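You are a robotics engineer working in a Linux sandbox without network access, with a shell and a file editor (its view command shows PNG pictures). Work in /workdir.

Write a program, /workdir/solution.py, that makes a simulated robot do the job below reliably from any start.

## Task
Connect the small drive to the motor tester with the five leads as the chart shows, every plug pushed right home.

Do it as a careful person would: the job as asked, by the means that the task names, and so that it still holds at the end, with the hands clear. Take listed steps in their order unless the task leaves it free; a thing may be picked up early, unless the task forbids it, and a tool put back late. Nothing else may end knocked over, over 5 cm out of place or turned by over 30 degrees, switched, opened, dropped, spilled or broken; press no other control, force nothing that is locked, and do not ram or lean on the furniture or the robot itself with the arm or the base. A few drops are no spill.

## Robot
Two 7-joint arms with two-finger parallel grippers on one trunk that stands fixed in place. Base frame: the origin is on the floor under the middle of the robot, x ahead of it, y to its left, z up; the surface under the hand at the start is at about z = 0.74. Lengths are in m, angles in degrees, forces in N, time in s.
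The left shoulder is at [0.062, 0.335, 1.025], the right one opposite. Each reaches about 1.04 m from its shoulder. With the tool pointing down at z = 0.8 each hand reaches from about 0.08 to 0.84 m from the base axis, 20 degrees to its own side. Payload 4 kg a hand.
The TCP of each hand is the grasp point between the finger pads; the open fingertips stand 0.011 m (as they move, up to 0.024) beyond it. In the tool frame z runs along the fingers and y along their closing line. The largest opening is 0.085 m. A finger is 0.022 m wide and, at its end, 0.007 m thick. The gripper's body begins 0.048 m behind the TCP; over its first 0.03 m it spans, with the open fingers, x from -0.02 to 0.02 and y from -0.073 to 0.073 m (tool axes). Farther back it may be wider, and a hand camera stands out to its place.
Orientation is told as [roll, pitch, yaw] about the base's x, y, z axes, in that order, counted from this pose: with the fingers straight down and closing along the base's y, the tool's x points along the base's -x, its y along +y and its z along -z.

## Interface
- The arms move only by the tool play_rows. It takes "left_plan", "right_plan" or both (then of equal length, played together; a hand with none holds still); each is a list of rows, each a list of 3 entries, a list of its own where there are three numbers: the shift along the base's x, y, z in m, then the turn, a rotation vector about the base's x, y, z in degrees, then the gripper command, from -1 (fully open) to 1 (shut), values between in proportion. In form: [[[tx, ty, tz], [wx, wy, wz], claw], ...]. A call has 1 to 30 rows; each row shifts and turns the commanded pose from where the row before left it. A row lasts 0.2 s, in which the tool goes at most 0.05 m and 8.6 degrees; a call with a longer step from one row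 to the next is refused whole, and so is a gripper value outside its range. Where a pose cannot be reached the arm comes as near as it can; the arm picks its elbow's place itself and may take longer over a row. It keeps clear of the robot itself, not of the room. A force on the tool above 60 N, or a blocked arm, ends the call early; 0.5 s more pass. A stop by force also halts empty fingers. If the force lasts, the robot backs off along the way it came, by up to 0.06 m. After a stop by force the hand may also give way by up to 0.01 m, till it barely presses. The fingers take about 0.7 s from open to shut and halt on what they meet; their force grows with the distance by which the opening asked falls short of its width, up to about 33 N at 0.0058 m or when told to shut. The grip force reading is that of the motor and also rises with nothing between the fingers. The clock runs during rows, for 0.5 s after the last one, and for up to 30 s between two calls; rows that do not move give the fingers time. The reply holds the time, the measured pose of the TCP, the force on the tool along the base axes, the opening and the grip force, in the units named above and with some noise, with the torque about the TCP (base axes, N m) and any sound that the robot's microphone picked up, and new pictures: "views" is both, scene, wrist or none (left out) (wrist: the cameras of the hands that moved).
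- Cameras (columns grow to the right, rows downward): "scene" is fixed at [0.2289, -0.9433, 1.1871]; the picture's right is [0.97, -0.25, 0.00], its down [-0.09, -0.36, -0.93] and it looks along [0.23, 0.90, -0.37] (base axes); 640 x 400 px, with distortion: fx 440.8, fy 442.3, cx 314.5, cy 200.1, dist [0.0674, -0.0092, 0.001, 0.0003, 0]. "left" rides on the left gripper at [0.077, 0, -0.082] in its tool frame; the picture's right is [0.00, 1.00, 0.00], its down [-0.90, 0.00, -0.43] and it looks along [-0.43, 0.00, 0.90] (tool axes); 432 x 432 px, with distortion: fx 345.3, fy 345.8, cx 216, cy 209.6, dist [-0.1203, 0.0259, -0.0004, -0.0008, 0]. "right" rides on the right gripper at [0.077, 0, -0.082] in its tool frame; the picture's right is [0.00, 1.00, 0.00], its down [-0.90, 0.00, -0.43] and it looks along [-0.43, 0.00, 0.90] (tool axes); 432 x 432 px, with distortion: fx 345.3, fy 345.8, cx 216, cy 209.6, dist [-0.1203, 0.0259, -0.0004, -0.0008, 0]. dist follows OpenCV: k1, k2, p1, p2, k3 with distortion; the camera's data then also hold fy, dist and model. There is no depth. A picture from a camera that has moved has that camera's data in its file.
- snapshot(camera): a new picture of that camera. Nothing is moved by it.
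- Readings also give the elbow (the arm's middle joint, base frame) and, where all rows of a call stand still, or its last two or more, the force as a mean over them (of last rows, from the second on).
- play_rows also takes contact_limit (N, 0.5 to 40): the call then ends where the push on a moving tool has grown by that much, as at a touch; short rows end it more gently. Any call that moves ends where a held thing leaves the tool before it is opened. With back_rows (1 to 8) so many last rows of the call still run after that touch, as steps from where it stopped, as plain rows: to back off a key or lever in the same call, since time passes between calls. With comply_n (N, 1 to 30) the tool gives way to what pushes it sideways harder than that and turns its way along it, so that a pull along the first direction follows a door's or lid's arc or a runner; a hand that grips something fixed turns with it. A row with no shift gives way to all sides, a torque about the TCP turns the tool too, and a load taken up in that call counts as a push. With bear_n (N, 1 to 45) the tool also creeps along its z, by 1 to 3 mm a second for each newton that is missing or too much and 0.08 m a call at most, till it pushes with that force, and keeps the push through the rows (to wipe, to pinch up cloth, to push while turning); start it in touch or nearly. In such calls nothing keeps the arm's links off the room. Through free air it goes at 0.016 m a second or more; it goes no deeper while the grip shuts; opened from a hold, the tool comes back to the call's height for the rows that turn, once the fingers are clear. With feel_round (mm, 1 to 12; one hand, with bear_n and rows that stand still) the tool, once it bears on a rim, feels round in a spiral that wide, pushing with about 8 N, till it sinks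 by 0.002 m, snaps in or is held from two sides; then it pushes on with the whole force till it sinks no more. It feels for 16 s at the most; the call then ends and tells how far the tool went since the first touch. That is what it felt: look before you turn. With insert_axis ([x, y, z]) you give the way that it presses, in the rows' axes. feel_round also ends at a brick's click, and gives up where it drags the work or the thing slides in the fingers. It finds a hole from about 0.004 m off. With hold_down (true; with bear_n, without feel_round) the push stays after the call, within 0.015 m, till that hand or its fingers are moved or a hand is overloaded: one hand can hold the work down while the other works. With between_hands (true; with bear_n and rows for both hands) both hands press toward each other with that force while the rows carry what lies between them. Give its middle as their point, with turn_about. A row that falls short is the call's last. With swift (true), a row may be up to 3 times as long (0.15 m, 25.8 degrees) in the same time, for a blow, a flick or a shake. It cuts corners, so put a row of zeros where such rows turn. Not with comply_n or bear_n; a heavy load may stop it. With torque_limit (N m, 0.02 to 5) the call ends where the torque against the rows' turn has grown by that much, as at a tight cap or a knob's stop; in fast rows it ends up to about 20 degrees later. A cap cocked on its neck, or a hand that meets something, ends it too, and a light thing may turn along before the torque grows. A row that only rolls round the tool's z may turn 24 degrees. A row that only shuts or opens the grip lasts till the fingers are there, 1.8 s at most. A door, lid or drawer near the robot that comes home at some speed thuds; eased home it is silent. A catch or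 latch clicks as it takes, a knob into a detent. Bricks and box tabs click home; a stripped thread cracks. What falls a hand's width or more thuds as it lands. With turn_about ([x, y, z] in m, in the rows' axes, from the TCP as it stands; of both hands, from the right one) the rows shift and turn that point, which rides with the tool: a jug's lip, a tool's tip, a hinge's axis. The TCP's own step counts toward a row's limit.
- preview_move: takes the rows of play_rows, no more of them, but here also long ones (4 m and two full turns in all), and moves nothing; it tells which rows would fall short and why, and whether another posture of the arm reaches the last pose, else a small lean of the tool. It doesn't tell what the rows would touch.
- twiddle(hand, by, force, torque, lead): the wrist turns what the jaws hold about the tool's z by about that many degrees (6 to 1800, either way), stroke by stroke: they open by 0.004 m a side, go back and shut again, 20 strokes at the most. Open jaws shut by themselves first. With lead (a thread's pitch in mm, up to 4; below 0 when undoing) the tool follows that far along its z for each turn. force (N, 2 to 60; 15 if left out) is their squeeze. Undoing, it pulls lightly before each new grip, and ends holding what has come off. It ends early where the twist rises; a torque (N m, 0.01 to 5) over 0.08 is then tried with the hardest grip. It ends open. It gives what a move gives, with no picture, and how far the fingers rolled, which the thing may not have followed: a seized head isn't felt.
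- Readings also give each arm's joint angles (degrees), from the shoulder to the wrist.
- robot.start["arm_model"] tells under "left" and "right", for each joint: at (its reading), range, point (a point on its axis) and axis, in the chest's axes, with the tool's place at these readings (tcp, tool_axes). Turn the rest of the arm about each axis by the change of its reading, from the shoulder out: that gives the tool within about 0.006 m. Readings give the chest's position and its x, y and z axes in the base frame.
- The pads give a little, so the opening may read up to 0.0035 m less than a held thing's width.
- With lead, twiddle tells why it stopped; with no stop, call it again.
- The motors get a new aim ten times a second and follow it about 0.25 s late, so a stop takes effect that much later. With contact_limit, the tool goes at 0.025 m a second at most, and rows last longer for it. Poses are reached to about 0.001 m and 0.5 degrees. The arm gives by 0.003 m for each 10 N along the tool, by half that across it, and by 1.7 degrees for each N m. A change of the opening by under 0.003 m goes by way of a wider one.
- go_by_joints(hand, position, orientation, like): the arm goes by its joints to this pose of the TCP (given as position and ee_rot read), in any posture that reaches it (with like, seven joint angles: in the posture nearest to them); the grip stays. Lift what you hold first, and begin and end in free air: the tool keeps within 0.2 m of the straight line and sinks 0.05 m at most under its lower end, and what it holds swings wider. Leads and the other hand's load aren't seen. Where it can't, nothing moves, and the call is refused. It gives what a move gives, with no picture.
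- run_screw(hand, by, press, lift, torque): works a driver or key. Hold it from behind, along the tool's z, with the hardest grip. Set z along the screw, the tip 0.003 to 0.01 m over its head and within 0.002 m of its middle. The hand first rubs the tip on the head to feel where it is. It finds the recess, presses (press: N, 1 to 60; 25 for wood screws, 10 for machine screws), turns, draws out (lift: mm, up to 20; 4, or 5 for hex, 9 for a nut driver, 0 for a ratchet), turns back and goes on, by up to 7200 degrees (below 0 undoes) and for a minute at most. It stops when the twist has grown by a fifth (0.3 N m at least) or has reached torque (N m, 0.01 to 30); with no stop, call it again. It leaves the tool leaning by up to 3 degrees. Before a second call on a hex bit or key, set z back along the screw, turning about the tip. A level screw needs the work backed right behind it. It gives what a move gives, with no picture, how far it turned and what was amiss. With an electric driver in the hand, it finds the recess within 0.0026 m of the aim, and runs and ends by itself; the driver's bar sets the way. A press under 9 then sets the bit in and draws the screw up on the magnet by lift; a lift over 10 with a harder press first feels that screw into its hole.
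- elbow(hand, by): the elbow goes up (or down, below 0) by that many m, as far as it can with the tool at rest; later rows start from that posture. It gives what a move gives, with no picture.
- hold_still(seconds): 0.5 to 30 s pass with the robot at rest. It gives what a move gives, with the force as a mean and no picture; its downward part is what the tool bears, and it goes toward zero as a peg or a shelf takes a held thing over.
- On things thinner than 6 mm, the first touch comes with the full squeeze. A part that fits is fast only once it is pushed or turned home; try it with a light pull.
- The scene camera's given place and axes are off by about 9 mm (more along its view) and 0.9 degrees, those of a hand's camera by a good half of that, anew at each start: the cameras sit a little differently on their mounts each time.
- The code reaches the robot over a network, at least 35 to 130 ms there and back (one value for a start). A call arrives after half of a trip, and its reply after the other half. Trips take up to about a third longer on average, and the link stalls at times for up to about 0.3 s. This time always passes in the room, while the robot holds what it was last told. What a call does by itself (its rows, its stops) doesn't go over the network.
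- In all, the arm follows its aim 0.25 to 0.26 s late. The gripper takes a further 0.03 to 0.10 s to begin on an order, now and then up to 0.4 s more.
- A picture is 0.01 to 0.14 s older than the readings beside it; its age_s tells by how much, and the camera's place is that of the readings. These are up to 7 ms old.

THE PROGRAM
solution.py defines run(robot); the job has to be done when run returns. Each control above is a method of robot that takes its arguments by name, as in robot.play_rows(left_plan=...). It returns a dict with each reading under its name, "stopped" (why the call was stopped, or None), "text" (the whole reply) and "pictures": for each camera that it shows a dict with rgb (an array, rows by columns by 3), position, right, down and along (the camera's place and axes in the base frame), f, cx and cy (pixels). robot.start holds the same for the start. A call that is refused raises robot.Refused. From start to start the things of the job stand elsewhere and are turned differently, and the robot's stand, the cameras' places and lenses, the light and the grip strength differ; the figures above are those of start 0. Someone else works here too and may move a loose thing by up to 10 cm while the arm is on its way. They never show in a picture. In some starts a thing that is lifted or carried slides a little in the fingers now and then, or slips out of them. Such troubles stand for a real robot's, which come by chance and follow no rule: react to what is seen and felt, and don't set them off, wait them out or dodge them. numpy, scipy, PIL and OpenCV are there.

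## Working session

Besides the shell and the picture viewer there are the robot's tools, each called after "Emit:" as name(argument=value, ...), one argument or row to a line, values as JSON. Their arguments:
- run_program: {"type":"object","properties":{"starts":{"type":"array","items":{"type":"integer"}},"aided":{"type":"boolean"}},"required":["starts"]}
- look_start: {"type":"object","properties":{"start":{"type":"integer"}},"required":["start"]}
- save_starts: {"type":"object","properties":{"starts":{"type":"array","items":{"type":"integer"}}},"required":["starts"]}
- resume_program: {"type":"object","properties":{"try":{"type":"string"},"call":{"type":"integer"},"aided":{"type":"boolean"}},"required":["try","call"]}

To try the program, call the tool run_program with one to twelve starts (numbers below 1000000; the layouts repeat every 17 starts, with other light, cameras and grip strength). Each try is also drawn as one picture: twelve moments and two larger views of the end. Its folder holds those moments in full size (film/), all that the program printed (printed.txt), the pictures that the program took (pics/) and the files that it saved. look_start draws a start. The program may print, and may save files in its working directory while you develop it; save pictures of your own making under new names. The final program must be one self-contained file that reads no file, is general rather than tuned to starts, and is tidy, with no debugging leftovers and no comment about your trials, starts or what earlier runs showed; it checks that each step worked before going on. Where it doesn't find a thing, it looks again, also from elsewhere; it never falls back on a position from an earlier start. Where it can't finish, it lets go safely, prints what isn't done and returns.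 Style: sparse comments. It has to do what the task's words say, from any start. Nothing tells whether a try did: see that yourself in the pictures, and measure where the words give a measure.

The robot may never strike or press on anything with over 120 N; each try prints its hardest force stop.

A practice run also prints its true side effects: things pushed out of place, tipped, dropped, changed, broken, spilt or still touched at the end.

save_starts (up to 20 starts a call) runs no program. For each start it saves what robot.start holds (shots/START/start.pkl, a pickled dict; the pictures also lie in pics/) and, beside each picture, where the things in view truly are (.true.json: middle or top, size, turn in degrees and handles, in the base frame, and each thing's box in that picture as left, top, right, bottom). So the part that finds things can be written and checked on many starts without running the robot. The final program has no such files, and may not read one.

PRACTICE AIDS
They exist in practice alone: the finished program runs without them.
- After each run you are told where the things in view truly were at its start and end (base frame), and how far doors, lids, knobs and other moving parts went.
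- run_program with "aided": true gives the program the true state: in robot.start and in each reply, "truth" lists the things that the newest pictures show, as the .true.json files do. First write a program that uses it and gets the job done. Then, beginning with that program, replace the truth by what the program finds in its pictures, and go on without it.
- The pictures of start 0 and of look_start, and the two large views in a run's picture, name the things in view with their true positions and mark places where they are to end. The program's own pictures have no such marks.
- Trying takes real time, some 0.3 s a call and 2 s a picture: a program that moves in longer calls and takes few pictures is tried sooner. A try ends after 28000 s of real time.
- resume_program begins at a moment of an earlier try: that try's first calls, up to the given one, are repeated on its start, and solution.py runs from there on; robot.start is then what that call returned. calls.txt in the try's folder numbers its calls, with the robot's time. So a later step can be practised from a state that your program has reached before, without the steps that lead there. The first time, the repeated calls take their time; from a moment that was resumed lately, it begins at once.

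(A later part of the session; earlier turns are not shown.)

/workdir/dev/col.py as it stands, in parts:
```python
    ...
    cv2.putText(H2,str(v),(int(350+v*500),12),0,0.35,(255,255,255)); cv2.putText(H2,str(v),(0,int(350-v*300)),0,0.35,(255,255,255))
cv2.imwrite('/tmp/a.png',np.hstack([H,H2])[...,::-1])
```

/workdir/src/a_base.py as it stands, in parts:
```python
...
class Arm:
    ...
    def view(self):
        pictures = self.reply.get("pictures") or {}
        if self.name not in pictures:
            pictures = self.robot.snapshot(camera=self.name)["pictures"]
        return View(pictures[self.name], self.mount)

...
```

Emit:
run_program(
  starts=[17,1007,24],
  aided=true,
)

```text
start 17: the program ran to its end; ended at 81 s after 30 calls; force stops 0; side effects: none; picture: runs/007_start17/film.png
truly, at the start (base frame, m): blue lead middle [0.313, 0.021, 0.743]; blue plug middle [0.313, 0.303, 0.747], turned 0.0 degrees; blue plug middle [0.314, -0.261, 0.747], turned -180.0 degrees; white lead middle [0.408, -0.173, 0.743]; white plug middle [0.368, 0.104, 0.747], turned 9.0 degrees; white plug middle [0.456, -0.448, 0.747], turned -169.0 degrees; red lead middle [0.46, -0.193, 0.743]; red plug middle [0.42, 0.087, 0.747], turned 6.0 degrees; red plug middle [0.501, -0.472, 0.747], turned -173.0 degrees; green lead middle [0.427, -0.073, 0.743]; green plug middle [0.394, 0.206, 0.747], turned 4.0 degrees; green plug middle [0.495, -0.346, 0.748], turned -159.0 degrees; yellow lead middle [0.482, 0.014, 0.744]; yellow plug middle [0.511, 0.294, 0.747], turned -5.0 degrees; yellow plug middle [0.416, -0.258, 0.752], turned 156.0 degrees
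truly, at the end (base frame, m): blue lead middle [0.313, 0.021, 0.743]; blue plug middle [0.313, 0.303, 0.747], turned 0.0 degrees; blue plug middle [0.314, -0.261, 0.747], turned -180.0 degrees; white lead middle [0.408, -0.173, 0.743]; white plug middle [0.368, 0.104, 0.747], turned 9.0 degrees; white plug middle [0.456, -0.448, 0.747], turned -169.0 degrees; red lead middle [0.46, -0.193, 0.743]; red plug middle [0.42, 0.087, 0.747], turned 6.0 degrees; red plug middle [0.501, -0.472, 0.747], turned -173.0 degrees; green lead middle [0.427, -0.073, 0.743]; green plug middle [0.394, 0.206, 0.747], turned 4.0 degrees; green plug middle [0.495, -0.346, 0.748], turned -159.0 degrees; yellow lead middle [0.482, 0.014, 0.744]; yellow plug middle [0.511, 0.294, 0.747], turned -5.0 degrees; yellow plug middle [0.416, -0.258, 0.752], turned 156.0 degrees
[(np.float32(1.0202279), array([0.57  , 0.0458, 0.782 ]), np.float64(0.0)), (np.float32(1.286501), array([ 0.572 , -0.2667,  0.782 ]), np.float64(0.0))]
home True
[0.5601 0.0503 0.7967] -0.1766621464760919 [ 0.0003  0.0028 -0.0042  0.0069 -0.0004  0.0019] 6
home True
[ 0.5596 -0.2501  0.7968] -0.08444561704346203 [ 0.0056  0.0008 -0.0043  0.0055  0.0165  0.007 ] 6
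home True
hover white plug True
hover green plug True
hover red plug True
home True
hover yellow plug True
hover white plug True
home True

start 1007: the program ran to its end; ended at 76 s after 29 calls; force stops 0; side effects: none; picture: runs/007_start1007/film.png
truly, at the start (base frame, m): blue lead middle [0.24, 0.005, 0.743]; blue plug middle [0.234, 0.287, 0.747], turned 1.0 degrees; blue plug middle [0.245, -0.277, 0.747], turned -179.0 degrees; white lead middle [0.31, 0.163, 0.743]; white plug middle [0.3, 0.442, 0.747], turned 2.0 degrees; white plug middle [0.32, -0.117, 0.747], turned -178.0 degrees; red lead middle [0.44, -0.051, 0.743]; red plug middle [0.465, 0.229, 0.747], turned -5.0 degrees; red plug middle [0.419, -0.331, 0.747], turned 176.0 degrees; green lead middle [0.449, -0.043, 0.744]; green plug middle [0.403, 0.235, 0.747], turned 7.0 degrees; green plug middle [0.49, -0.321, 0.747], turned -175.0 degrees; yellow lead middle [0.38, 0.09, 0.743]; yellow plug middle [0.389, 0.371, 0.747], turned -2.0 degrees; yellow plug middle [0.371, -0.192, 0.747], turned 178.0 degrees; wiring chart middle [0.793, 0.05, 0.963], turned -90.0 degrees
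truly, at the end (base frame, m): blue lead middle [0.24, 0.005, 0.743]; blue plug middle [0.234, 0.287, 0.747], turned 1.0 degrees; blue plug middle [0.245, -0.277, 0.747], turned -179.0 degrees; white lead middle [0.31, 0.163, 0.743]; white plug middle [0.3, 0.442, 0.747], turned 2.0 degrees; white plug middle [0.32, -0.117, 0.747], turned -178.0 degrees; red lead middle [0.44, -0.051, 0.743]; red plug middle [0.465, 0.229, 0.747], turned -5.0 degrees; red plug middle [0.419, -0.331, 0.747], turned 176.0 degrees; green lead middle [0.449, -0.043, 0.744]; green plug middle [0.403, 0.235, 0.747], turned 7.0 degrees; green plug middle [0.49, -0.321, 0.747], turned -175.0 degrees; yellow lead middle [0.38, 0.09, 0.743]; yellow plug middle [0.389, 0.371, 0.747], turned -2.0 degrees; yellow plug middle [0.371, -0.192, 0.747], turned 178.0 degrees
[(np.float32(0.9677897), array([0.518, 0.202, 0.782]), np.float64(0.0)), (np.float32(1.0689543), array([ 0.51  , -0.1044,  0.797 ]), np.float64(0.0))]
home True
[0.51   0.2002 0.7966] 0.08197869071554331 [ 0.0024  0.0008 -0.0065  0.0012 -0.0103  0.0016] 6
home True
[ 0.5088 -0.0996  0.7961] 0.14137842965510605 [ 0.0004 -0.0056  0.0108 -0.0042  0.0118 -0.0005] 6
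home True
hover yellow plug True
hover green plug True
home True
hover yellow plug True
hover red plug True
home True

start 24: the program ran to its end; ended at 71 s after 29 calls; force stops 0; side effects: none; picture: runs/007_start24/film.png
truly, at the start (base frame, m): blue lead middle [0.402, -0.092, 0.743]; blue plug middle [0.404, 0.19, 0.747], turned 0.0 degrees; blue plug middle [0.399, -0.374, 0.747], turned 180.0 degrees; white lead middle [0.381, 0.002, 0.743]; white plug middle [0.375, 0.281, 0.747], turned 1.0 degrees; white plug middle [0.386, -0.278, 0.747], turned -179.0 degrees; red lead middle [0.584, 0.013, 0.743]; red plug middle [0.557, 0.294, 0.747], turned 6.0 degrees; red plug middle [0.611, -0.268, 0.747], turned -174.0 degrees; green lead middle [0.623, -0.16, 0.743]; green plug middle [0.622, 0.122, 0.747], turned 0.0 degrees; green plug middle [0.625, -0.442, 0.747], turned -180.0 degrees; yellow lead middle [0.64, -0.069, 0.743]; yellow plug middle [0.63, 0.213, 0.747], turned 2.0 degrees; yellow plug middle [0.65, -0.351, 0.747], turned -178.0 degrees
truly, at the end (base frame, m): blue lead middle [0.402, -0.092, 0.743]; blue plug middle [0.404, 0.19, 0.747], turned 0.0 degrees; blue plug middle [0.399, -0.374, 0.747], turned 180.0 degrees; white lead middle [0.381, 0.002, 0.743]; white plug middle [0.375, 0.281, 0.747], turned 1.0 degrees; white plug middle [0.386, -0.278, 0.747], turned -179.0 degrees; red lead middle [0.584, 0.013, 0.743]; red plug middle [0.557, 0.294, 0.747], turned 6.0 degrees; red plug middle [0.611, -0.268, 0.747], turned -174.0 degrees; green lead middle [0.623, -0.16, 0.743]; green plug middle [0.622, 0.122, 0.747], turned 0.0 degrees; green plug middle [0.625, -0.442, 0.747], turned -180.0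 degrees; yellow lead middle [0.64, -0.069, 0.743]; yellow plug middle [0.63, 0.213, 0.747], turned 2.0 degrees; yellow plug middle [0.65, -0.351, 0.747], turned -178.0 degrees
[(np.float32(1.065361), array([0.658 , 0.0471, 0.797 ]), np.float64(0.0)), (np.float32(1.302731), array([ 0.664 , -0.2575,  0.782 ]), np.float64(0.0))]
home True
[0.66   0.0503 0.7969] -0.15753725065961413 [-0.0026 -0.     -0.0018 -0.0041  0.008   0.0044] 6
home True
[ 0.6591 -0.2497  0.7961] 0.23014429207120304 [ 0.0008  0.0001 -0.0111 -0.0106  0.0127 -0.0037] 6
home True
hover white plug True
hover blue plug True
hover red plug True
home True
hover white plug True
hover blue plug True
home True
```

```bash
cd /workdir; cat runs/007_start17/moves.txt | cut -c1-220; cat > dev/lib.py <<'E'
import pickle, cv2, numpy as np, glob, sys
np.set_printoptions(precision=4,suppress=True,linewidth=170)
def load(run):
    log=pickle.load(open(run+'/log.pkl','rb'))
    for _,_,r in log:
        if r and r.get('pictures'):
            r['pictures']={c:dict(p,rgb=cv2.imdecode(np.frombuffer(p['rgb'],np.uint8),1)) for c,p in r['pictures'].items()}
    return log
def tile(ims,cols,out='/tmp/a.png',sc=1):
    ims=[cv2.resize(i,None,fx=sc,fy=sc,interpolation=cv2.INTER_AREA if sc<1 else cv2.INTER_CUBIC) for i in ims]
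    ims=[np.dstack([i]*3) if i.ndim==2 else i for i in ims]
    H=max(i.shape[0] for i in ims);W=max(i.shape[1] for i in ims)
    ims=[cv2.copyMakeBorder(i,0,H-i.shape[0]+2,0,W-i.shape[1]+2,0) for i in ims]
    while len(ims)%cols: ims.append(ims[0]*0)
    cv2.imwrite(out,np.vstack([np.hstack(ims[i:i+cols]) for i in range(0,len(ims),cols)])[...,::-1])
def tag(im,t):
    im=np.ascontiguousarray(im).copy(); cv2.putText(im,str(t),(4,16),0,0.55,(255,255,0),1); return im
if __name__=='__main__':
    log=load(sys.argv[1]); a,b=int(sys.argv[2]),int(sys.argv[3])
    ims=[tag(p['rgb'][::-1,::-1],f'{i} {c}') for i,(_,_,r) in enumerate(log) if a<=i<=b and r and r.get('pictures') for c,p in r['pictures'].items() if c!='scene']
    tile(ims,int(sys.argv[4]) if len(sys.argv)>4 else 4,sc=float(sys.argv[5]) if len(sys.argv)>5 else 1)
E
python3 dev/lib.py runs/007_start1007 1 40 6 0.65
```

```text
1 play_rows 1.5 (1)  l [0.4201, 0.2402, 1.1] [0.1, -0.2, 9.9] [-0.5, 0.2, -1.1] 0.0852 [-10, 10, -29, 87, 5, 84, 151] 
2 play_rows 2.6 (1)  r [0.4184, -0.2389, 1.1004] [-0.1, -0.2, -10.1] [0.5, 0.0, 0.2] 0.0853 [133, -29, 87, 90, 29, 92, 124] 
3 play_rows 4.6 (2) {'views': 'wrist'} l [0.419, 0.1693, 1.0925] [-0.4, -11.6, 0.2] [-0.2, -0.1, -0.2] 0.0852 [-3, 5, -34, 95, 9, 71, 147] 
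4 go_by_joints 13.6 (6)  r [0.4181, -0.2389, 1.1002] [-0.2, -0.4, -10.1] [0.3, 1.0, -0.7] 0.0853 [-35, 17, -66, 87, 16, 86, 139] 
5 play_rows 15.5 (3) {'views': 'wrist'} r [0.417, -0.1702, 1.0931] [0.3, -11.7, 0.0] [0.0, 0.2, 0.8] 0.0853 [-31, 11, -70, 94, 18, 73, 138] 
>>> [(np.float32(1.0202279), array([0.57  , 0.0458, 0.782 ]), np.float64(0.0)), (np.float32(1.286501), array([ 0.572 , -0.2667,  0.782 ]), np.float64(0.0))]
6 play_rows 18.4 (3) {'views': 'wrist'} r [0.382, -0.3291, 1.1297] [-0.2, 4.7, -5.1] [0.0, 0.4, 0.3] 0.0853 [-55, 13, -68, 85, 11, 95, 162] 
>>> home True
7 play_rows 21.0 (3) {'views': 'wrist'} l [0.4823, 0.0375, 0.9353] [0.2, -15.2, 4.8] [0.5, 0.9, -0.3] 0.0852 [22, 30, -29, 95, 33, 54, 110] 
8 play_rows 23.7 (2) {'views': 'wrist'} l [0.5126, 0.0004, 0.9093] [0.1, -20.1, 45.0] [-1.3, 0.1, 0.1] 0.0852 [39, 42, -15, 76, 32, 68, 71] 
9 play_rows 26.7 (3) {'views': 'wrist'} l [0.4772, 0.05, 0.914] [-0.1, -35.9, 0.3] [-0.5, 0.0, 0.1] 0.0852 [41, 24, -12, 117, 70, 34, 71] 
10 play_rows 29.2 (3) {'views': 'wrist'} l [0.4966, 0.0707, 0.9156] [-0.1, -17.9, -18.3] [0.5, 0.5, -0.4] 0.0852 [2, 32, -46, 104, 44, 43, 128] 
11 play_rows 32.3 (3) {'views': 'wrist'} l [0.5105, 0.0332, 0.9132] [0.0, 5.0, 19.7] [0.4, -0.3, -1.1] 0.0852 [11, 46, -40, 73, 24, 73, 110] 
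12 play_rows 34.6 (2) {'views': 'wrist'} l [0.5097, 0.05, 0.8958] [0.0, -5.0, 0.2] [0.2, 0.2, -0.2] 0.0852 [10, 42, -42, 86, 34, 61, 120] 
>>> [0.5601 0.0503 0.7967] -0.1766621464760919 [ 0.0003  0.0028 -0.0042  0.0069 -0.0004  0.0019] 6
13 play_rows 37.1 (2) {'views': 'wrist'} l [0.3827, 0.1103, 1.1312] [0.1, 4.9, 4.9] [0.5, 0.2, 0.0] 0.0852 [-3, 20, -53, 74, 12, 96, 128] 
>>> home True
14 play_rows 39.6 (2) {'views': 'wrist'} r [0.4852, -0.261, 0.9372] [0.0, -14.8, -4.9] [-0.3, -0.1, 0.5] 0.0853 [-28, 24, -53, 112, 37, 45, 130] 
15 play_rows 42.3 (3) {'views': 'wrist'} r [0.5123, -0.2078, 0.9092] [0.1, -20.0, -45.2] [0.2, -0.1, -0.6] 0.0853 [5, 30, -33, 103, 44, 56, 74] 
16 play_rows 45.5 (2) {'views': 'wrist'} r [0.4776, -0.2509, 0.9137] [-0.3, -35.9, 0.2] [-0.7, -0.4, 0.0] 0.0853 [-5, 15, -27, 136, 102, 19, 63] 
17 play_rows 49.0 (4) {'views': 'wrist'} r [0.4958, -0.2709, 0.917] [0.2, -18.0, 18.2] [0.5, -0.5, 0.6] 0.0853 [-40, 30, -62, 116, 43, 38, 152] 
18 play_rows 52.1 (3) {'views': 'wrist'} r [0.51, -0.2323, 0.9151] [0.0, 4.9, -19.8] [-0.1, -0.4, -0.7] 0.0853 [-18, 40, -48, 89, 27, 68, 125] 
19 play_rows 54.4 (3) {'views': 'wrist'} r [0.5095, -0.2513, 0.8981] [0.0, -5.1, -0.1] [0.2, 0.3, -1.0] 0.0853 [-23, 36, -52, 102, 37, 55, 136] 
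>>> [ 0.5596 -0.2501  0.7968] -0.08444561704346203 [ 0.0056  0.0008 -0.0043  0.0055  0.0165  0.007 ] 6
20 play_rows 57.5 (3) {'views': 'wrist'} r [0.5761, -0.1601, 1.1825] [-0.1, -32.8, 9.9] [0.1, -0.3, 0.0] 0.0853 [-24, 18, -64, 79, 33, 64, 148] 
21 play_rows 59.8 (3) {'views': 'wrist'} r [0.3801, -0.3281, 1.1298] [0.2, 5.0, -4.9] [1.3, -0.1, 0.9] 0.0853 [-55, 12, -67, 85, 10, 95, 163] 
>>> home True
22 play_rows 63.2 (3) {'views': 'wrist'} l [0.3668, 0.101, 0.8249] [0.0, -0.1, 98.7] [0.4, -0.4, -0.3] 0.0252 [22, 31, -20, 116, 17, 36, 28] 
>>> hover white plug True
23 play_rows 64.8 (2) {'views': 'wrist'} l [0.3941, 0.1992, 0.8276] [-0.1, 0.2, 94.4] [0.1, -0.6, -0.4] 0.0252 [4, 29, -22, 120, 19, 34, 46] 
>>> hover green plug True
24 play_rows 66.5 (2) {'views': 'wrist'} l [0.4217, 0.0846, 0.8233] [0.2, -0.1, 95.8] [0.2, 0.0, 0.1] 0.0252 [20, 36, -21, 105, 18, 42, 34] 
>>> hover red plug True
25 play_rows 67.9 (1)  l [0.4216, 0.0836, 0.8833] [0.1, -0.1, 95.8] [0.4, 0.8, -0.7] 0.0252 [18, 30, -23, 102, 15, 51, 36] 
26 play_rows 71.2 (3) {'views': 'wrist'} l [0.38, 0.1092, 1.1292] [0.0, 5.0, 5.0] [0.1, -0.5, 0.0] 0.0851 [-3, 20, -52, 75, 12, 96, 128] 
>>> home True
27 play_rows 75.0 (4) {'views': 'wrist'} r [0.4166, -0.2542, 0.8258] [-0.2, -0.3, -113.9] [0.3, -0.1, 0.5] 0.0248 [-6, 30, -25, 119, 21, 36, 33] 
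>>> hover yellow plug True
28 play_rows 77.0 (2) {'views': 'wrist'} r [0.4559, -0.4458, 0.8242] [0.2, 0.3, -79.0] [0.3, 0.4, 0.7] 0.0248 [-42, 38, -37, 110, 32, 43, 88] 
>>> hover white plug True
29 play_rows 78.3 (1)  r [0.4554, -0.4449, 0.8842] [0.3, 0.2, -79.0] [-0.6, 0.6, -0.5] 0.0248 [-45, 32, -42, 106, 26, 52, 93] 
30 play_rows 81.3 (3) {'views': 'wrist'} r [0.3805, -0.3306, 1.13] [-0.2, 4.9, -5.2] [1.0, 0.2, 0.1] 0.0854 [-59, 16, -77, 85, 14, 96, 158] 
>>> home True
```

View /tmp/a.png

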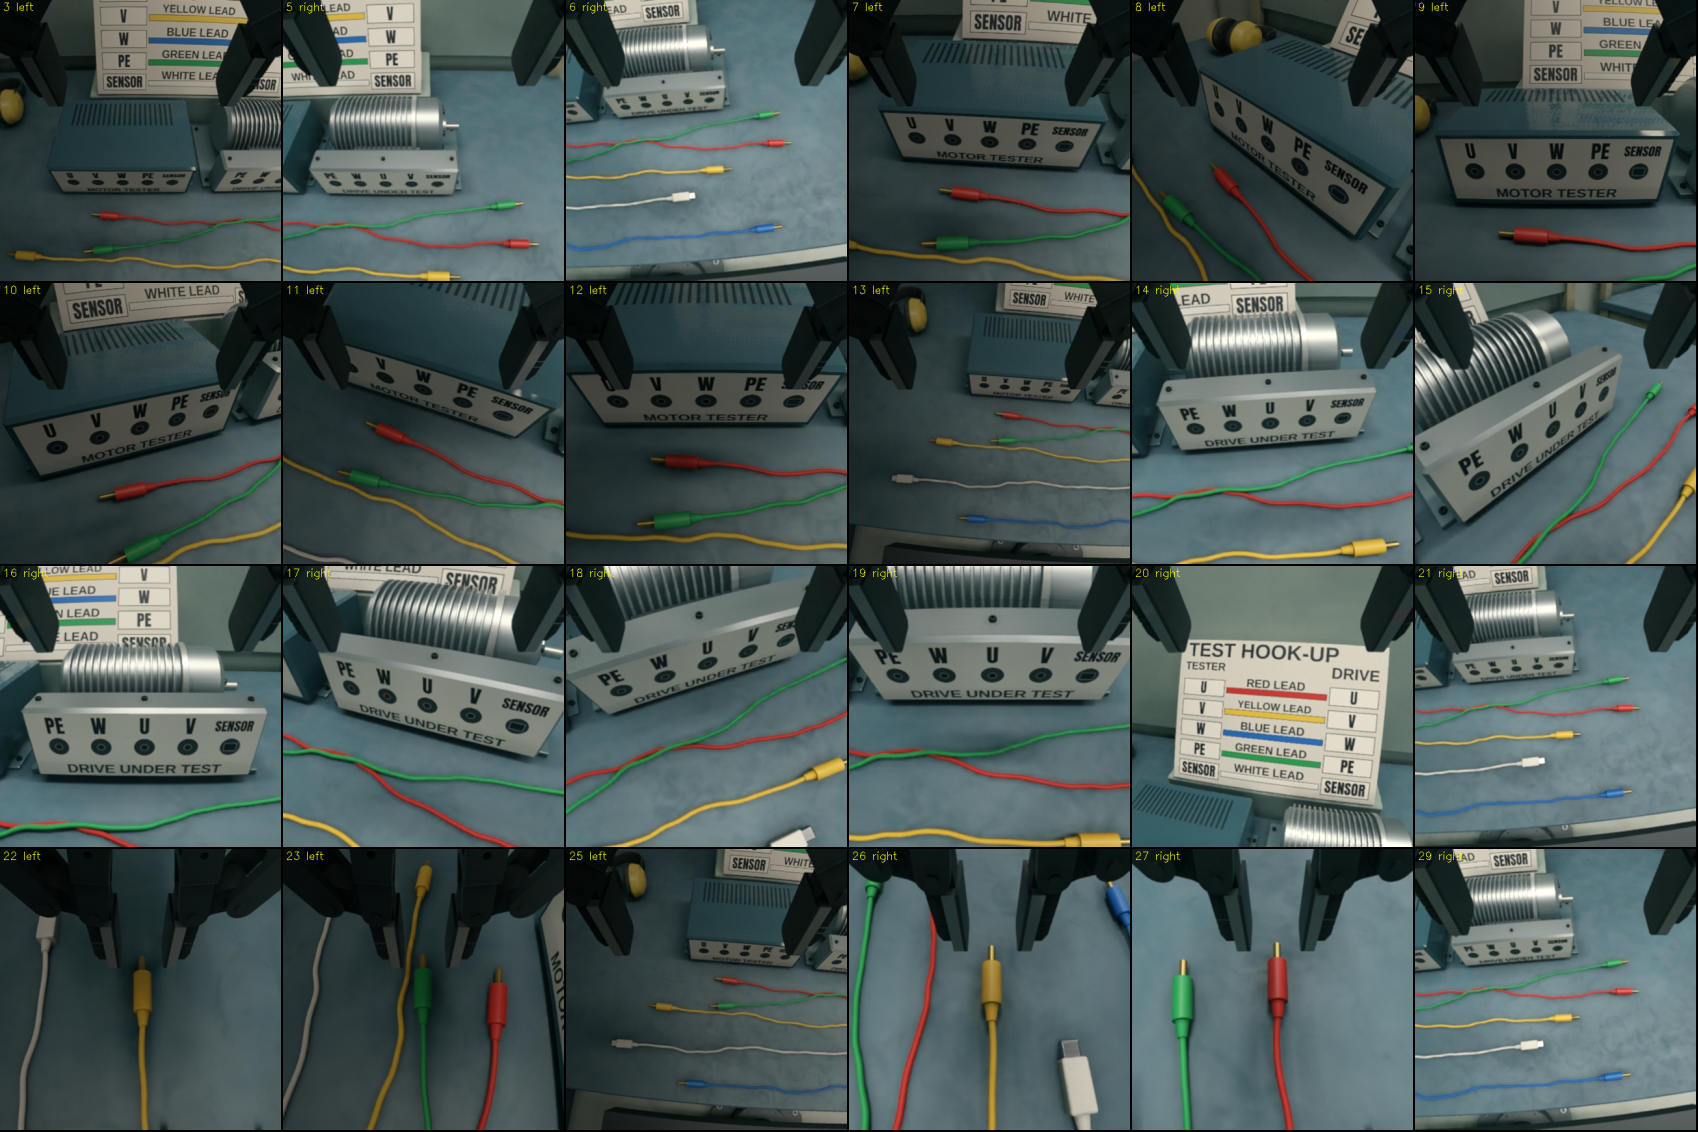

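```bash
cd /workdir && ls -la . src dev runs && cat src/a_base.py
```

```text
.:
total 48
drwxr-xr-x  8 agent agent  4096 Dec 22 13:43 .
drwxr-xr-x 22 root  root   4096 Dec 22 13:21 ..
drwxr-xr-x  2 agent agent  4096 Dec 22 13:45 dev
drwxr-xr-x  2 agent agent  4096 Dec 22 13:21 pics
drwxr-xr-x  9 agent agent  4096 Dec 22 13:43 runs
drwxr-xr-x 25 agent agent  4096 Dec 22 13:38 shots
-rw-r--r--  1 agent agent 15667 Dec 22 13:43 solution.py
drwxr-xr-x  2 agent agent  4096 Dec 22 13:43 src
drwxr-xr-x  3 agent agent  4096 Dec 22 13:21 start0

dev:
total 13804
drwxr-xr-x 2 agent agent    4096 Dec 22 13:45 .
drwxr-xr-x 8 agent agent    4096 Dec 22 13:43 ..
-rw-r--r-- 1 agent agent    4231 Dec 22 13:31 ba0.py
-rw-r--r-- 1 agent agent    2145 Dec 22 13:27 base.py
-rw-r--r-- 1 agent agent     382 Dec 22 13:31 cal0_left.pkl
-rw-r--r-- 1 agent agent     382 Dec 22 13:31 cal0_right.pkl
-rw-r--r-- 1 agent agent    1748 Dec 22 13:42 col.py
-rw-r--r-- 1 agent agent     972 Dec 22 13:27 e1.py
-rw-r--r-- 1 agent agent     720 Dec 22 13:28 e2.py
-rw-r--r-- 1 agent agent    1555 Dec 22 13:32 e3.py
-rw-r--r-- 1 agent agent    1402 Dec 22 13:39 e4.py
-rw-r--r-- 1 agent agent    1614 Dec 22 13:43 e5.py
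-rw-r--r-- 1 agent agent    1836 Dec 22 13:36 lay.py
-rw-r--r-- 1 agent agent    1347 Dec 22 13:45 lib.py
-rw-r--r-- 1 agent agent     246 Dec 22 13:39 log.sh
-rw-r--r-- 1 agent agent     671 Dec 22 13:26 mont.py
-rw-r--r-- 1 agent agent     751 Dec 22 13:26 mont2.py
-rw-r--r-- 1 agent agent    1591 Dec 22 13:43 rec.py
-rw-r--r-- 1 agent agent    1395 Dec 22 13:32 rect0.py
-rw-r--r-- 1 agent agent 2163265 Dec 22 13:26 scene0.png
-rw-r--r-- 1 agent agent 2138871 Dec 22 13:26 scene1.png
-rw-r--r-- 1 agent agent 1795232 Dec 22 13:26 scene2.png
-rw-r--r-- 1 agent agent     683 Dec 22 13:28 show.py
-rw-r--r-- 1 agent agent 2851409 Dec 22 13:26 wrist0.png
-rw-r--r-- 1 agent agent 2727822 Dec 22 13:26 wrist1.png
-rw-r--r-- 1 agent agent 2358692 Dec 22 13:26 wrist2.png

runs:
total 36
drwxr-xr-x 9 agent agent 4096 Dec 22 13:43 .
drwxr-xr-x 8 agent agent 4096 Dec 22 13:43 ..
drwxr-xr-x 4 agent agent 4096 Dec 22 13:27 002_start0
drwxr-xr-x 4 agent agent 4096 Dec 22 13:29 003_start0
drwxr-xr-x 4 agent agent 4096 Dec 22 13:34 004_start0
drwxr-xr-x 4 agent agent 4096 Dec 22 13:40 006_start9
drwxr-xr-x 4 agent agent 4096 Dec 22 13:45 007_start1007
drwxr-xr-x 4 agent agent 4096 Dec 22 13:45 007_start17
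drwxr-xr-x 4 agent agent 4096 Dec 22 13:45 007_start24

src:
total 24
drwxr-xr-x 2 agent agent 4096 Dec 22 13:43 .
drwxr-xr-x 8 agent agent 4096 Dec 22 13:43 ..
-rw-r--r-- 1 agent agent 7676 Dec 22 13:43 a_base.py
-rw-r--r-- 1 agent agent 4786 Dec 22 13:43 b_panel.py
"""Wire the drive to the motor tester with the five leads, as the chart shows.

Lengths are in m and angles in degrees. A hand's frame has x ahead, y to the
left and z up when its fingers point down; a plug's x runs towards its tip.
"""
import itertools
from collections import Counter, namedtuple

import cv2
import numpy as np
from scipy.optimize import least_squares, linear_sum_assignment
from scipy.spatial.transform import Rotation

UP = np.array([0.0, 0.0, 1.0])
BENCH_Z = 0.74

FINGERTIP = 0.0245
FULL_OPENING = 0.085
CAMERA = np.array([-0.077, 0.0, 0.082])
CAMERA_TILT = 25.6

SOCKET_PITCH = 0.045
SOCKET_HEIGHT = 0.057
SOCKET_RADIUS = 0.0107


class Stuck(Exception):
    """The job cannot go on."""


def turn(roll=0.0, pitch=0.0, yaw=0.0):
    return Rotation.from_euler("xyz", [roll, pitch, yaw], degrees=True).as_matrix()


def heading(yaw):
    yaw = np.radians(yaw)
    return np.stack([np.cos(yaw), np.sin(yaw), np.zeros_like(yaw)], -1)


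def wrap(angle):
    return (angle + 180) % 360 - 180


def norm(vectors):
    return np.linalg.norm(vectors, axis=-1)


def lattice(xs, ys, zs):
    return np.stack(np.meshgrid(xs, ys, zs, indexing="ij"), -1).squeeze()


def span(half, step):
    count = round(half / step)
    return np.arange(-count, count + 1) * step


def look_up(image, pixels):
    """Bilinear samples of an image at pixels of any shape; 0 outside it."""
    flat = pixels.reshape(-1, 2).astype(np.float32)
    rows = np.pad(flat, ((0, -len(flat) % 1024), (0, 0))).reshape(-1, 1024, 2)
    values = cv2.remap(image, rows, None, cv2.INTER_LINEAR)
    values = values.reshape(-1, *image.shape[2:])[:len(flat)]
    return values.reshape(pixels.shape[:-1] + image.shape[2:])


class View:
    """A hand camera's picture, corrected for how the camera sits on its mount."""

    def __init__(self, picture, mount):
        axes = Rotation.from_matrix(np.transpose([picture[k] for k in ("right", "down", "along")]))
        self.picture = picture
        self.rgb = np.ascontiguousarray(picture["rgb"])
        self.eye = picture["position"] + axes.apply(mount[:3])
        self.axes = (axes * Rotation.from_rotvec(mount[3:])).as_matrix()

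    def grey(self):
        return cv2.cvtColor(self.rgb, cv2.COLOR_RGB2GRAY).astype(np.float32)

    def project(self, points):
        lens = self.picture
        k1, k2, p1, p2, k3 = lens["dist"]
        local = (points - self.eye) @ self.axes
        depth = np.maximum(local[..., 2], 1e-3)
        x, y = np.clip(local[..., 0] / depth, -3, 3), np.clip(local[..., 1] / depth, -3, 3)
        r2 = x * x + y * y
        gain = 1 + r2 * (k1 + r2 * (k2 + r2 * k3))
        u = x * gain + 2 * p1 * x * y + p2 * (r2 + 2 * x * x)
        v = y * gain + 2 * p2 * x * y + p1 * (r2 + 2 * y * y)
        return np.stack([u * lens["f"] + lens["cx"], v * lens["fy"] + lens["cy"]], -1)

    def contains(self, pixels):
        return ((pixels > 1) & (pixels < np.array(self.rgb.shape[1::-1]) - 2)).all(-1)


class Arm:
    """One arm. Its poses are (position, pitch, yaw) of the TCP."""

    ELBOW_OUT = np.array([-25, 25, -65, 88, 22, 85, 140])

    def __init__(self, robot, name):
        self.robot, self.name = robot, name
        self.side = 1 if name == "left" else -1
        self.reply = robot.start
        self.yaw = self.read("ee_rot")[2]
        self.opening = FULL_OPENING
        self.mount = np.zeros(6)
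        self.tint = None
        model = robot.start["arm_model"][name]
        _, shoulder, _, elbow, _, wrist, _ = np.array(model["point"])
        self.shoulder = robot.start["chest position"] + shoulder
        self.hand_length = norm(model["tcp"] - wrist)
        upper, fore = norm(elbow - shoulder), norm(wrist - elbow)
        bends = np.radians([model["range"][3][1] - 3, 20])
        self.reach = np.sqrt(upper ** 2 + fore ** 2 + 2 * upper * fore * np.cos(bends))

    def read(self, key):
        return np.array(self.reply[f"{self.name}_{key}"], float)

    @property
    def position(self):
        return self.read("position")

    @property
    def frame(self):
        return turn(*self.read("ee_rot"))

    def reaches(self, position, pitch, yaw):
        wrist = position + self.hand_length * turn(0, pitch, yaw)[:, 2]
        distance = norm(wrist - self.shoulder)
        return (distance > self.reach[0]) & (distance < self.reach[1])

    def wound(self, yaw):
        """The same heading, counted the way round that the wrist can turn."""
        return self.side * ((self.side * yaw + 40) % 360 - 40)

    def play(self, steps, opening=None, rest=0, look=False, **options):
        if opening is not None:
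            self.opening = opening
        claw = 1 - 2 * self.opening / FULL_OPENING
        steps = steps + [(np.zeros(3), np.zeros(3))] * (rest or 2 * look)
        rows = [[shift.tolist(), spin.tolist(), claw] for shift, spin in steps]
        while rows:
            plan, rows = rows[:30], rows[30:]
            if look and not rows:
                options["views"] = "wrist"
            self.reply = self.robot.play_rows(**{f"{self.name}_plan": plan}, **options)
            if self.reply["stopped"] or "out of reach" in self.reply["text"]:
                break
        self.yaw += wrap(self.read("ee_rot")[2] - self.yaw)
        return not rows and not self.reply["stopped"]

    def move(self, *poses, step=0.04, **options):
        """Go through the poses in straight lines; tell whether the last was reached."""
        position, angles = self.position, np.append(self.read("ee_rot")[:2], self.yaw)
        steps = []
        for goal, pitch, yaw in poses:
            change = np.array([0, pitch, yaw]) - angles
            count = int(max(norm(goal - position) / step, np.abs(change).sum() / 8.4)) + 1
            frames = Rotation.from_euler(
                "xyz", np.linspace(angles, angles + change, count + 1), degrees=True)
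            spins = (frames[1:] * frames[:-1].inv()).as_rotvec(degrees=True)
            steps += [((goal - position) / count, spin) for spin in spins]
            position, angles = goal, angles + change
        self.yaw = (self.yaw + angles[2]) / 2
        done = self.play(steps, **options)
        askew = np.abs(wrap(self.read("ee_rot") - angles)).max()
        return done and norm(self.position - position) < 0.008 and askew < 3

    def shift(self, by, step=0.02, **options):
        count = int(norm(by) / step) + 1
        return self.play([(by / count, np.zeros(3))] * count, **options)

    def grip(self, opening, **options):
        self.play([], opening, rest=2, **options)
        return self.read("width")

    def view(self):
        pictures = self.reply.get("pictures") or {}
        if self.name not in pictures:
            pictures = self.robot.snapshot(camera=self.name)["pictures"]
        return View(pictures[self.name], self.mount)

    def look_at(self, target, distance, pitch, yaw, above=0.0):
        """Take a picture with the target so many degrees from its middle towards the fingers."""
        ray = turn(0, -CAMERA_TILT - above, 0) @ -UP
        position = target - turn(0, pitch, yaw) @ (CAMERA + distance * ray)
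        self.move((position, pitch, yaw), opening=FULL_OPENING, rest=4, look=True)
        return self.view()

    def relax(self):
        """Bring the elbow up and out again where the posture has drifted."""
        if np.abs(self.read("joint angles") - self.ELBOW_OUT)[:5].max() < 50:
            return
        try:
            self.reply = self.robot.go_by_joints(
                hand=self.name, position=self.position.tolist(),
                orientation=self.read("ee_rot").tolist(), like=self.ELBOW_OUT.tolist())
        except self.robot.Refused:
            pass
```

```bash
cd /workdir && cat src/b_panel.py && cat dev/e5.py && cat dev/rec.py && cat dev/lib.py
```

```text
class Panel:
    """A box's front with its row of five sockets; its x points into the box."""

    def __init__(self, centre, yaw):
        self.centre, self.yaw = centre, yaw
        self.frame = turn(yaw=yaw)
        self.sockets = self.at(lattice(0, SOCKET_PITCH * np.arange(2, -3, -1), 0))
        self.glyphs = []

    def at(self, local):
        return self.centre + np.asarray(local) @ self.frame.T

    def local(self, points):
        return (points - self.centre) @ self.frame


def upright_ring(count):
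    return heading(np.arange(count) * 360 / count)[:, [2, 0, 1]]


def disc_contrast(view, centres, frame):
    """How well a dark upright disc on a light ground fits at each centre."""
    grey, contrast = view.grey(), 1.0
    for spoke in upright_ring(8) @ frame.T:
        inner = look_up(grey, view.project(centres + 0.7 * SOCKET_RADIUS * spoke))
        outer = look_up(grey, view.project(centres + 1.3 * SOCKET_RADIUS * spoke))
        contrast = np.minimum(contrast, (outer - inner) / (outer + 10))
    return np.maximum(contrast, 0)


def find_panels(view):
    """Rows of five sockets in a view from above, as (score, panel)."""
    found, step = [], 0.002
    for height in BENCH_Z + SOCKET_HEIGHT + np.array([0, -0.015, 0.015]):
        centres = lattice(np.arange(0.3, 0.9, step), view.eye[1] + span(0.4, step), height)
        contrast = cv2.dilate(disc_contrast(view, centres, np.eye(3)), np.ones((1, 3)))
        for yaw in span(21, 1.5):
            offsets = np.outer(range(-2, 3), heading(yaw + 90)[:2]) * SOCKET_PITCH / step
            discs = [np.roll(contrast, offset, (0, 1)) for offset in offsets.round().astype(int)]
            score = np.min(discs, 0) + np.mean(discs, 0)
            score[np.min(discs, 0) < 0.1] = 0
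            best = np.unravel_index(score.argmax(), score.shape)
            if score[best] > 0.45:
                found.append((score[best], Panel(centres[best], yaw)))
    return found


def measure_socket(view, panel, index):
    """The pixel of a socket's middle, or None where it is not seen whole."""
    window = lattice(0, span(0.02, 0.0005), span(0.02, 0.0005)) @ panel.frame.T
    centres = panel.sockets[index] + window
    contrast = cv2.GaussianBlur(disc_contrast(view, centres, panel.frame), (0, 0), 2)
    if contrast.max() < 0.15:
        return None
    centre = centres.reshape(-1, 3)[contrast.argmax()]
    spokes = upright_ring(48)
    radii = SOCKET_RADIUS + span(0.0025, 0.0001)
    for _ in range(3):
        points = centre + (spokes @ panel.frame.T)[:, None] * radii[:, None]
        profiles = look_up(view.grey(), view.project(points))
        dark, light = np.median(profiles[:, :8]), profiles[:, -5:].mean(1, keepdims=True)
        edge = radii[-1 - (profiles < (dark + light) / 2)[:, ::-1].argmax(1)]
        terms = np.column_stack([spokes[:, 1:], np.ones(len(spokes))])
        circle = np.linalg.lstsq(terms, edge, rcond=None)[0]
        centre = centre + panel.frame[:, 1:] @ circle[:2]
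    if np.std(terms @ circle - edge) > 0.0004 or abs(circle[2] - SOCKET_RADIUS) > 0.001:
        return None
    return view.project(centre)


def adjust(panel, mount, sightings):
    """The panel's pose and the camera's mounting error that best explain the sightings."""
    scale = np.repeat([0.004, 0.008], 3)

    def errors(x):
        sockets = Panel(x[6:9], x[9]).sockets
        misses = [(View(picture, x[:6]).project(sockets[list(seen)]) - list(seen.values())).ravel()
                  for picture, seen in sightings]
        return np.concatenate(misses + [0.2 * x[:6] / scale])

    fit = least_squares(errors, np.r_[mount, panel.centre, panel.yaw], loss="soft_l1",
                        f_scale=0.5, x_scale=np.r_[scale, scale[:3], 1])
    return Panel(fit.x[6:9], fit.x[9]), fit.x[:6], np.std(fit.fun[:-6])


def calibrate(arm, panel):
    """Look at a panel from several sides to fix both it and the hand's camera."""
    outlooks = [(0.28, -15, 5, 0), (0.24, -20, 45, 0), (0.24, -36, 0, -8), (0.24, -18, -18, 0),
                (0.24, 5, 20, 10), (0.22, -5, 0, 7), (0.27, -30, 25, 0), (0.26, -10, -10, 5)]
    sightings, views = [], []
    for count, (distance, pitch, yaw, above) in enumerate(outlooks, 1):
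        view = arm.look_at(panel.centre, distance, pitch, panel.yaw + arm.side * yaw, above)
        seen = {i: pixel for i in range(5) if (pixel := measure_socket(view, panel, i)) is not None}
        if len(seen) < 3:
            continue
        sightings.append((view.picture, seen))
        panel, arm.mount, error = adjust(panel, arm.mount, sightings)
        if count >= 6 and len(sightings) >= 5 and error < 0.6:
            return panel, [View(picture, arm.mount) for picture, _ in sightings]
    raise Stuck(f"the {arm.name} row of sockets could not be measured")


def run(robot):
    np.set_printoptions(precision=4,suppress=True)
    arms=[Arm(robot,'left'),Arm(robot,'right')]
    found=[]
    for a in arms:
        a.move((np.array([0.42,a.side*0.24,1.1]),0,a.side*10)); 
    for a in arms:
        a.relax()
        found+=find_panels(a.look_at(np.array([0.6,a.side*0.17,0.8]),0.45,-12,0))
    found.sort(key=lambda f:-f[0])
    p=[found[0],next(f for f in found if norm(f[1].centre-found[0][1].centre)>0.24)]
    p.sort(key=lambda f:-f[1].centre[1]); print([(s,q.centre,q.yaw) for s,q in p])
    mid=(p[0][1].centre+p[1][1].centre)/2
    def home(a): 
        r=a.move((np.array([mid[0]-0.19,mid[1]+a.side*0.22,1.13]),5,a.side*5),opening=0.085,look=True); a.relax(); print('home',r)
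    panels=[]
    home(arms[1])
    for a,(s,q) in zip(arms,p):
        q,v=calibrate(a,q); print(q.centre,q.yaw,a.mount,len(v)); panels.append(q)
        if a.name=='right':
            a.look_at(mid+[0.28,0,0.15],0.48,-33,10,-4)
        home(a)
    T={(t['name'],tuple(t['centre'])):t for r in (robot.start,arms[0].reply,arms[1].reply) for t in r['truth'] if 'plug' in t['name']}
    for a,q in zip(arms,panels):
        ts=sorted([t for t in T.values() if a.side*(t['centre'][1]-mid[1])>0 and 0.32<t['centre'][0]<mid[0]-0.08],key=lambda t:t['centre'][0])
        for t in ts:
            yaw=(t['yaw']+90)%180
            if a.side<0: yaw-=180
            c=np.array(t['centre']); c[2]=0.7655; c-=heading(yaw)*(0.005 if 'white' not in t['name'] else 0.0025)
            print('hover',t['name'],a.move((c+0.06*UP,0,yaw),opening=0.025,look=True))
        a.shift(0.06*UP)
        home(a)

import pickle as _pk, time as _tm
class _Rec:
    def __init__(s, robot):
        s._r=robot; s.start=robot.start; s.Refused=robot.Refused; s.n=0; s.log=[('start',{},dict(robot.start))]; s.f=open('moves.txt','w')
    def __getattr__(s,name):
        fn=getattr(s._r,name)
        def call(**kw):
            t=_tm.time()
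            try: r=fn(**kw)
            except s.Refused as e:
                print('REFUSED',name,e); s.log.append((name,kw,None)); raise
            s.n+=1; s.log.append((name,kw,dict(r)))
            hs=[h for h in ('left','right') if h+'_plan' in kw or kw.get('hand')==h]
            extra=[l[:110] for l in r['text'].split('\n') if not l.startswith(('left_','right_','chest','time_s')) and 'joints allow' not in l]
            print(s.n,name,r.get('time_s'),f'({_tm.time()-t:.0f})',{k:v for k,v in kw.items() if not k.endswith('plan') and name=='play_rows'} or '',*[x for h in hs for x in [h[0]]+[r[h+'_'+k] for k in ('position','ee_rot','contact_force','width')]+[[round(j) for j in r[h+'_joint angles']]]],extra or '',file=s.f,flush=True)
            return r
        return call
_run=run
_print=print
def run(robot):
    global print
    rec=_Rec(robot)
    def print(*a,**k):
        _print(*a,**k)
        if 'file' not in k: _print('>>>',*a,file=rec.f,flush=True)
    try: _run(rec)
    finally:
        for _,_,r in rec.log:
            if r and r.get('pictures'):
                r['pictures']={c:dict(p,rgb=cv2.imencode('.png',np.ascontiguousarray(p['rgb']))[1].tobytes()) for c,p in r['pictures'].items()}
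        _pk.dump(rec.log,open('log.pkl','wb'))
import pickle, cv2, numpy as np, glob, sys
np.set_printoptions(precision=4,suppress=True,linewidth=170)
def load(run):
    log=pickle.load(open(run+'/log.pkl','rb'))
    for _,_,r in log:
        if r and r.get('pictures'):
            r['pictures']={c:dict(p,rgb=cv2.imdecode(np.frombuffer(p['rgb'],np.uint8),1)) for c,p in r['pictures'].items()}
    return log
def tile(ims,cols,out='/tmp/a.png',sc=1):
    ims=[cv2.resize(i,None,fx=sc,fy=sc,interpolation=cv2.INTER_AREA if sc<1 else cv2.INTER_CUBIC) for i in ims]
    ims=[np.dstack([i]*3) if i.ndim==2 else i for i in ims]
    H=max(i.shape[0] for i in ims);W=max(i.shape[1] for i in ims)
    ims=[cv2.copyMakeBorder(i,0,H-i.shape[0]+2,0,W-i.shape[1]+2,0) for i in ims]
    while len(ims)%cols: ims.append(ims[0]*0)
    cv2.imwrite(out,np.vstack([np.hstack(ims[i:i+cols]) for i in range(0,len(ims),cols)])[...,::-1])
def tag(im,t):
    im=np.ascontiguousarray(im).copy(); cv2.putText(im,str(t),(4,16),0,0.55,(255,255,0),1); return im
if __name__=='__main__':
    log=load(sys.argv[1]); a,b=int(sys.argv[2]),int(sys.argv[3])
    ims=[tag(p['rgb'][::-1,::-1],f'{i} {c}') for i,(_,_,r) in enumerate(log) if a<=i<=b and r and r.get('pictures') for c,p in r['pictures'].items() if c!='scene']
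    tile(ims,int(sys.argv[4]) if len(sys.argv)>4 else 4,sc=float(sys.argv[5]) if len(sys.argv)>5 else 1)
```

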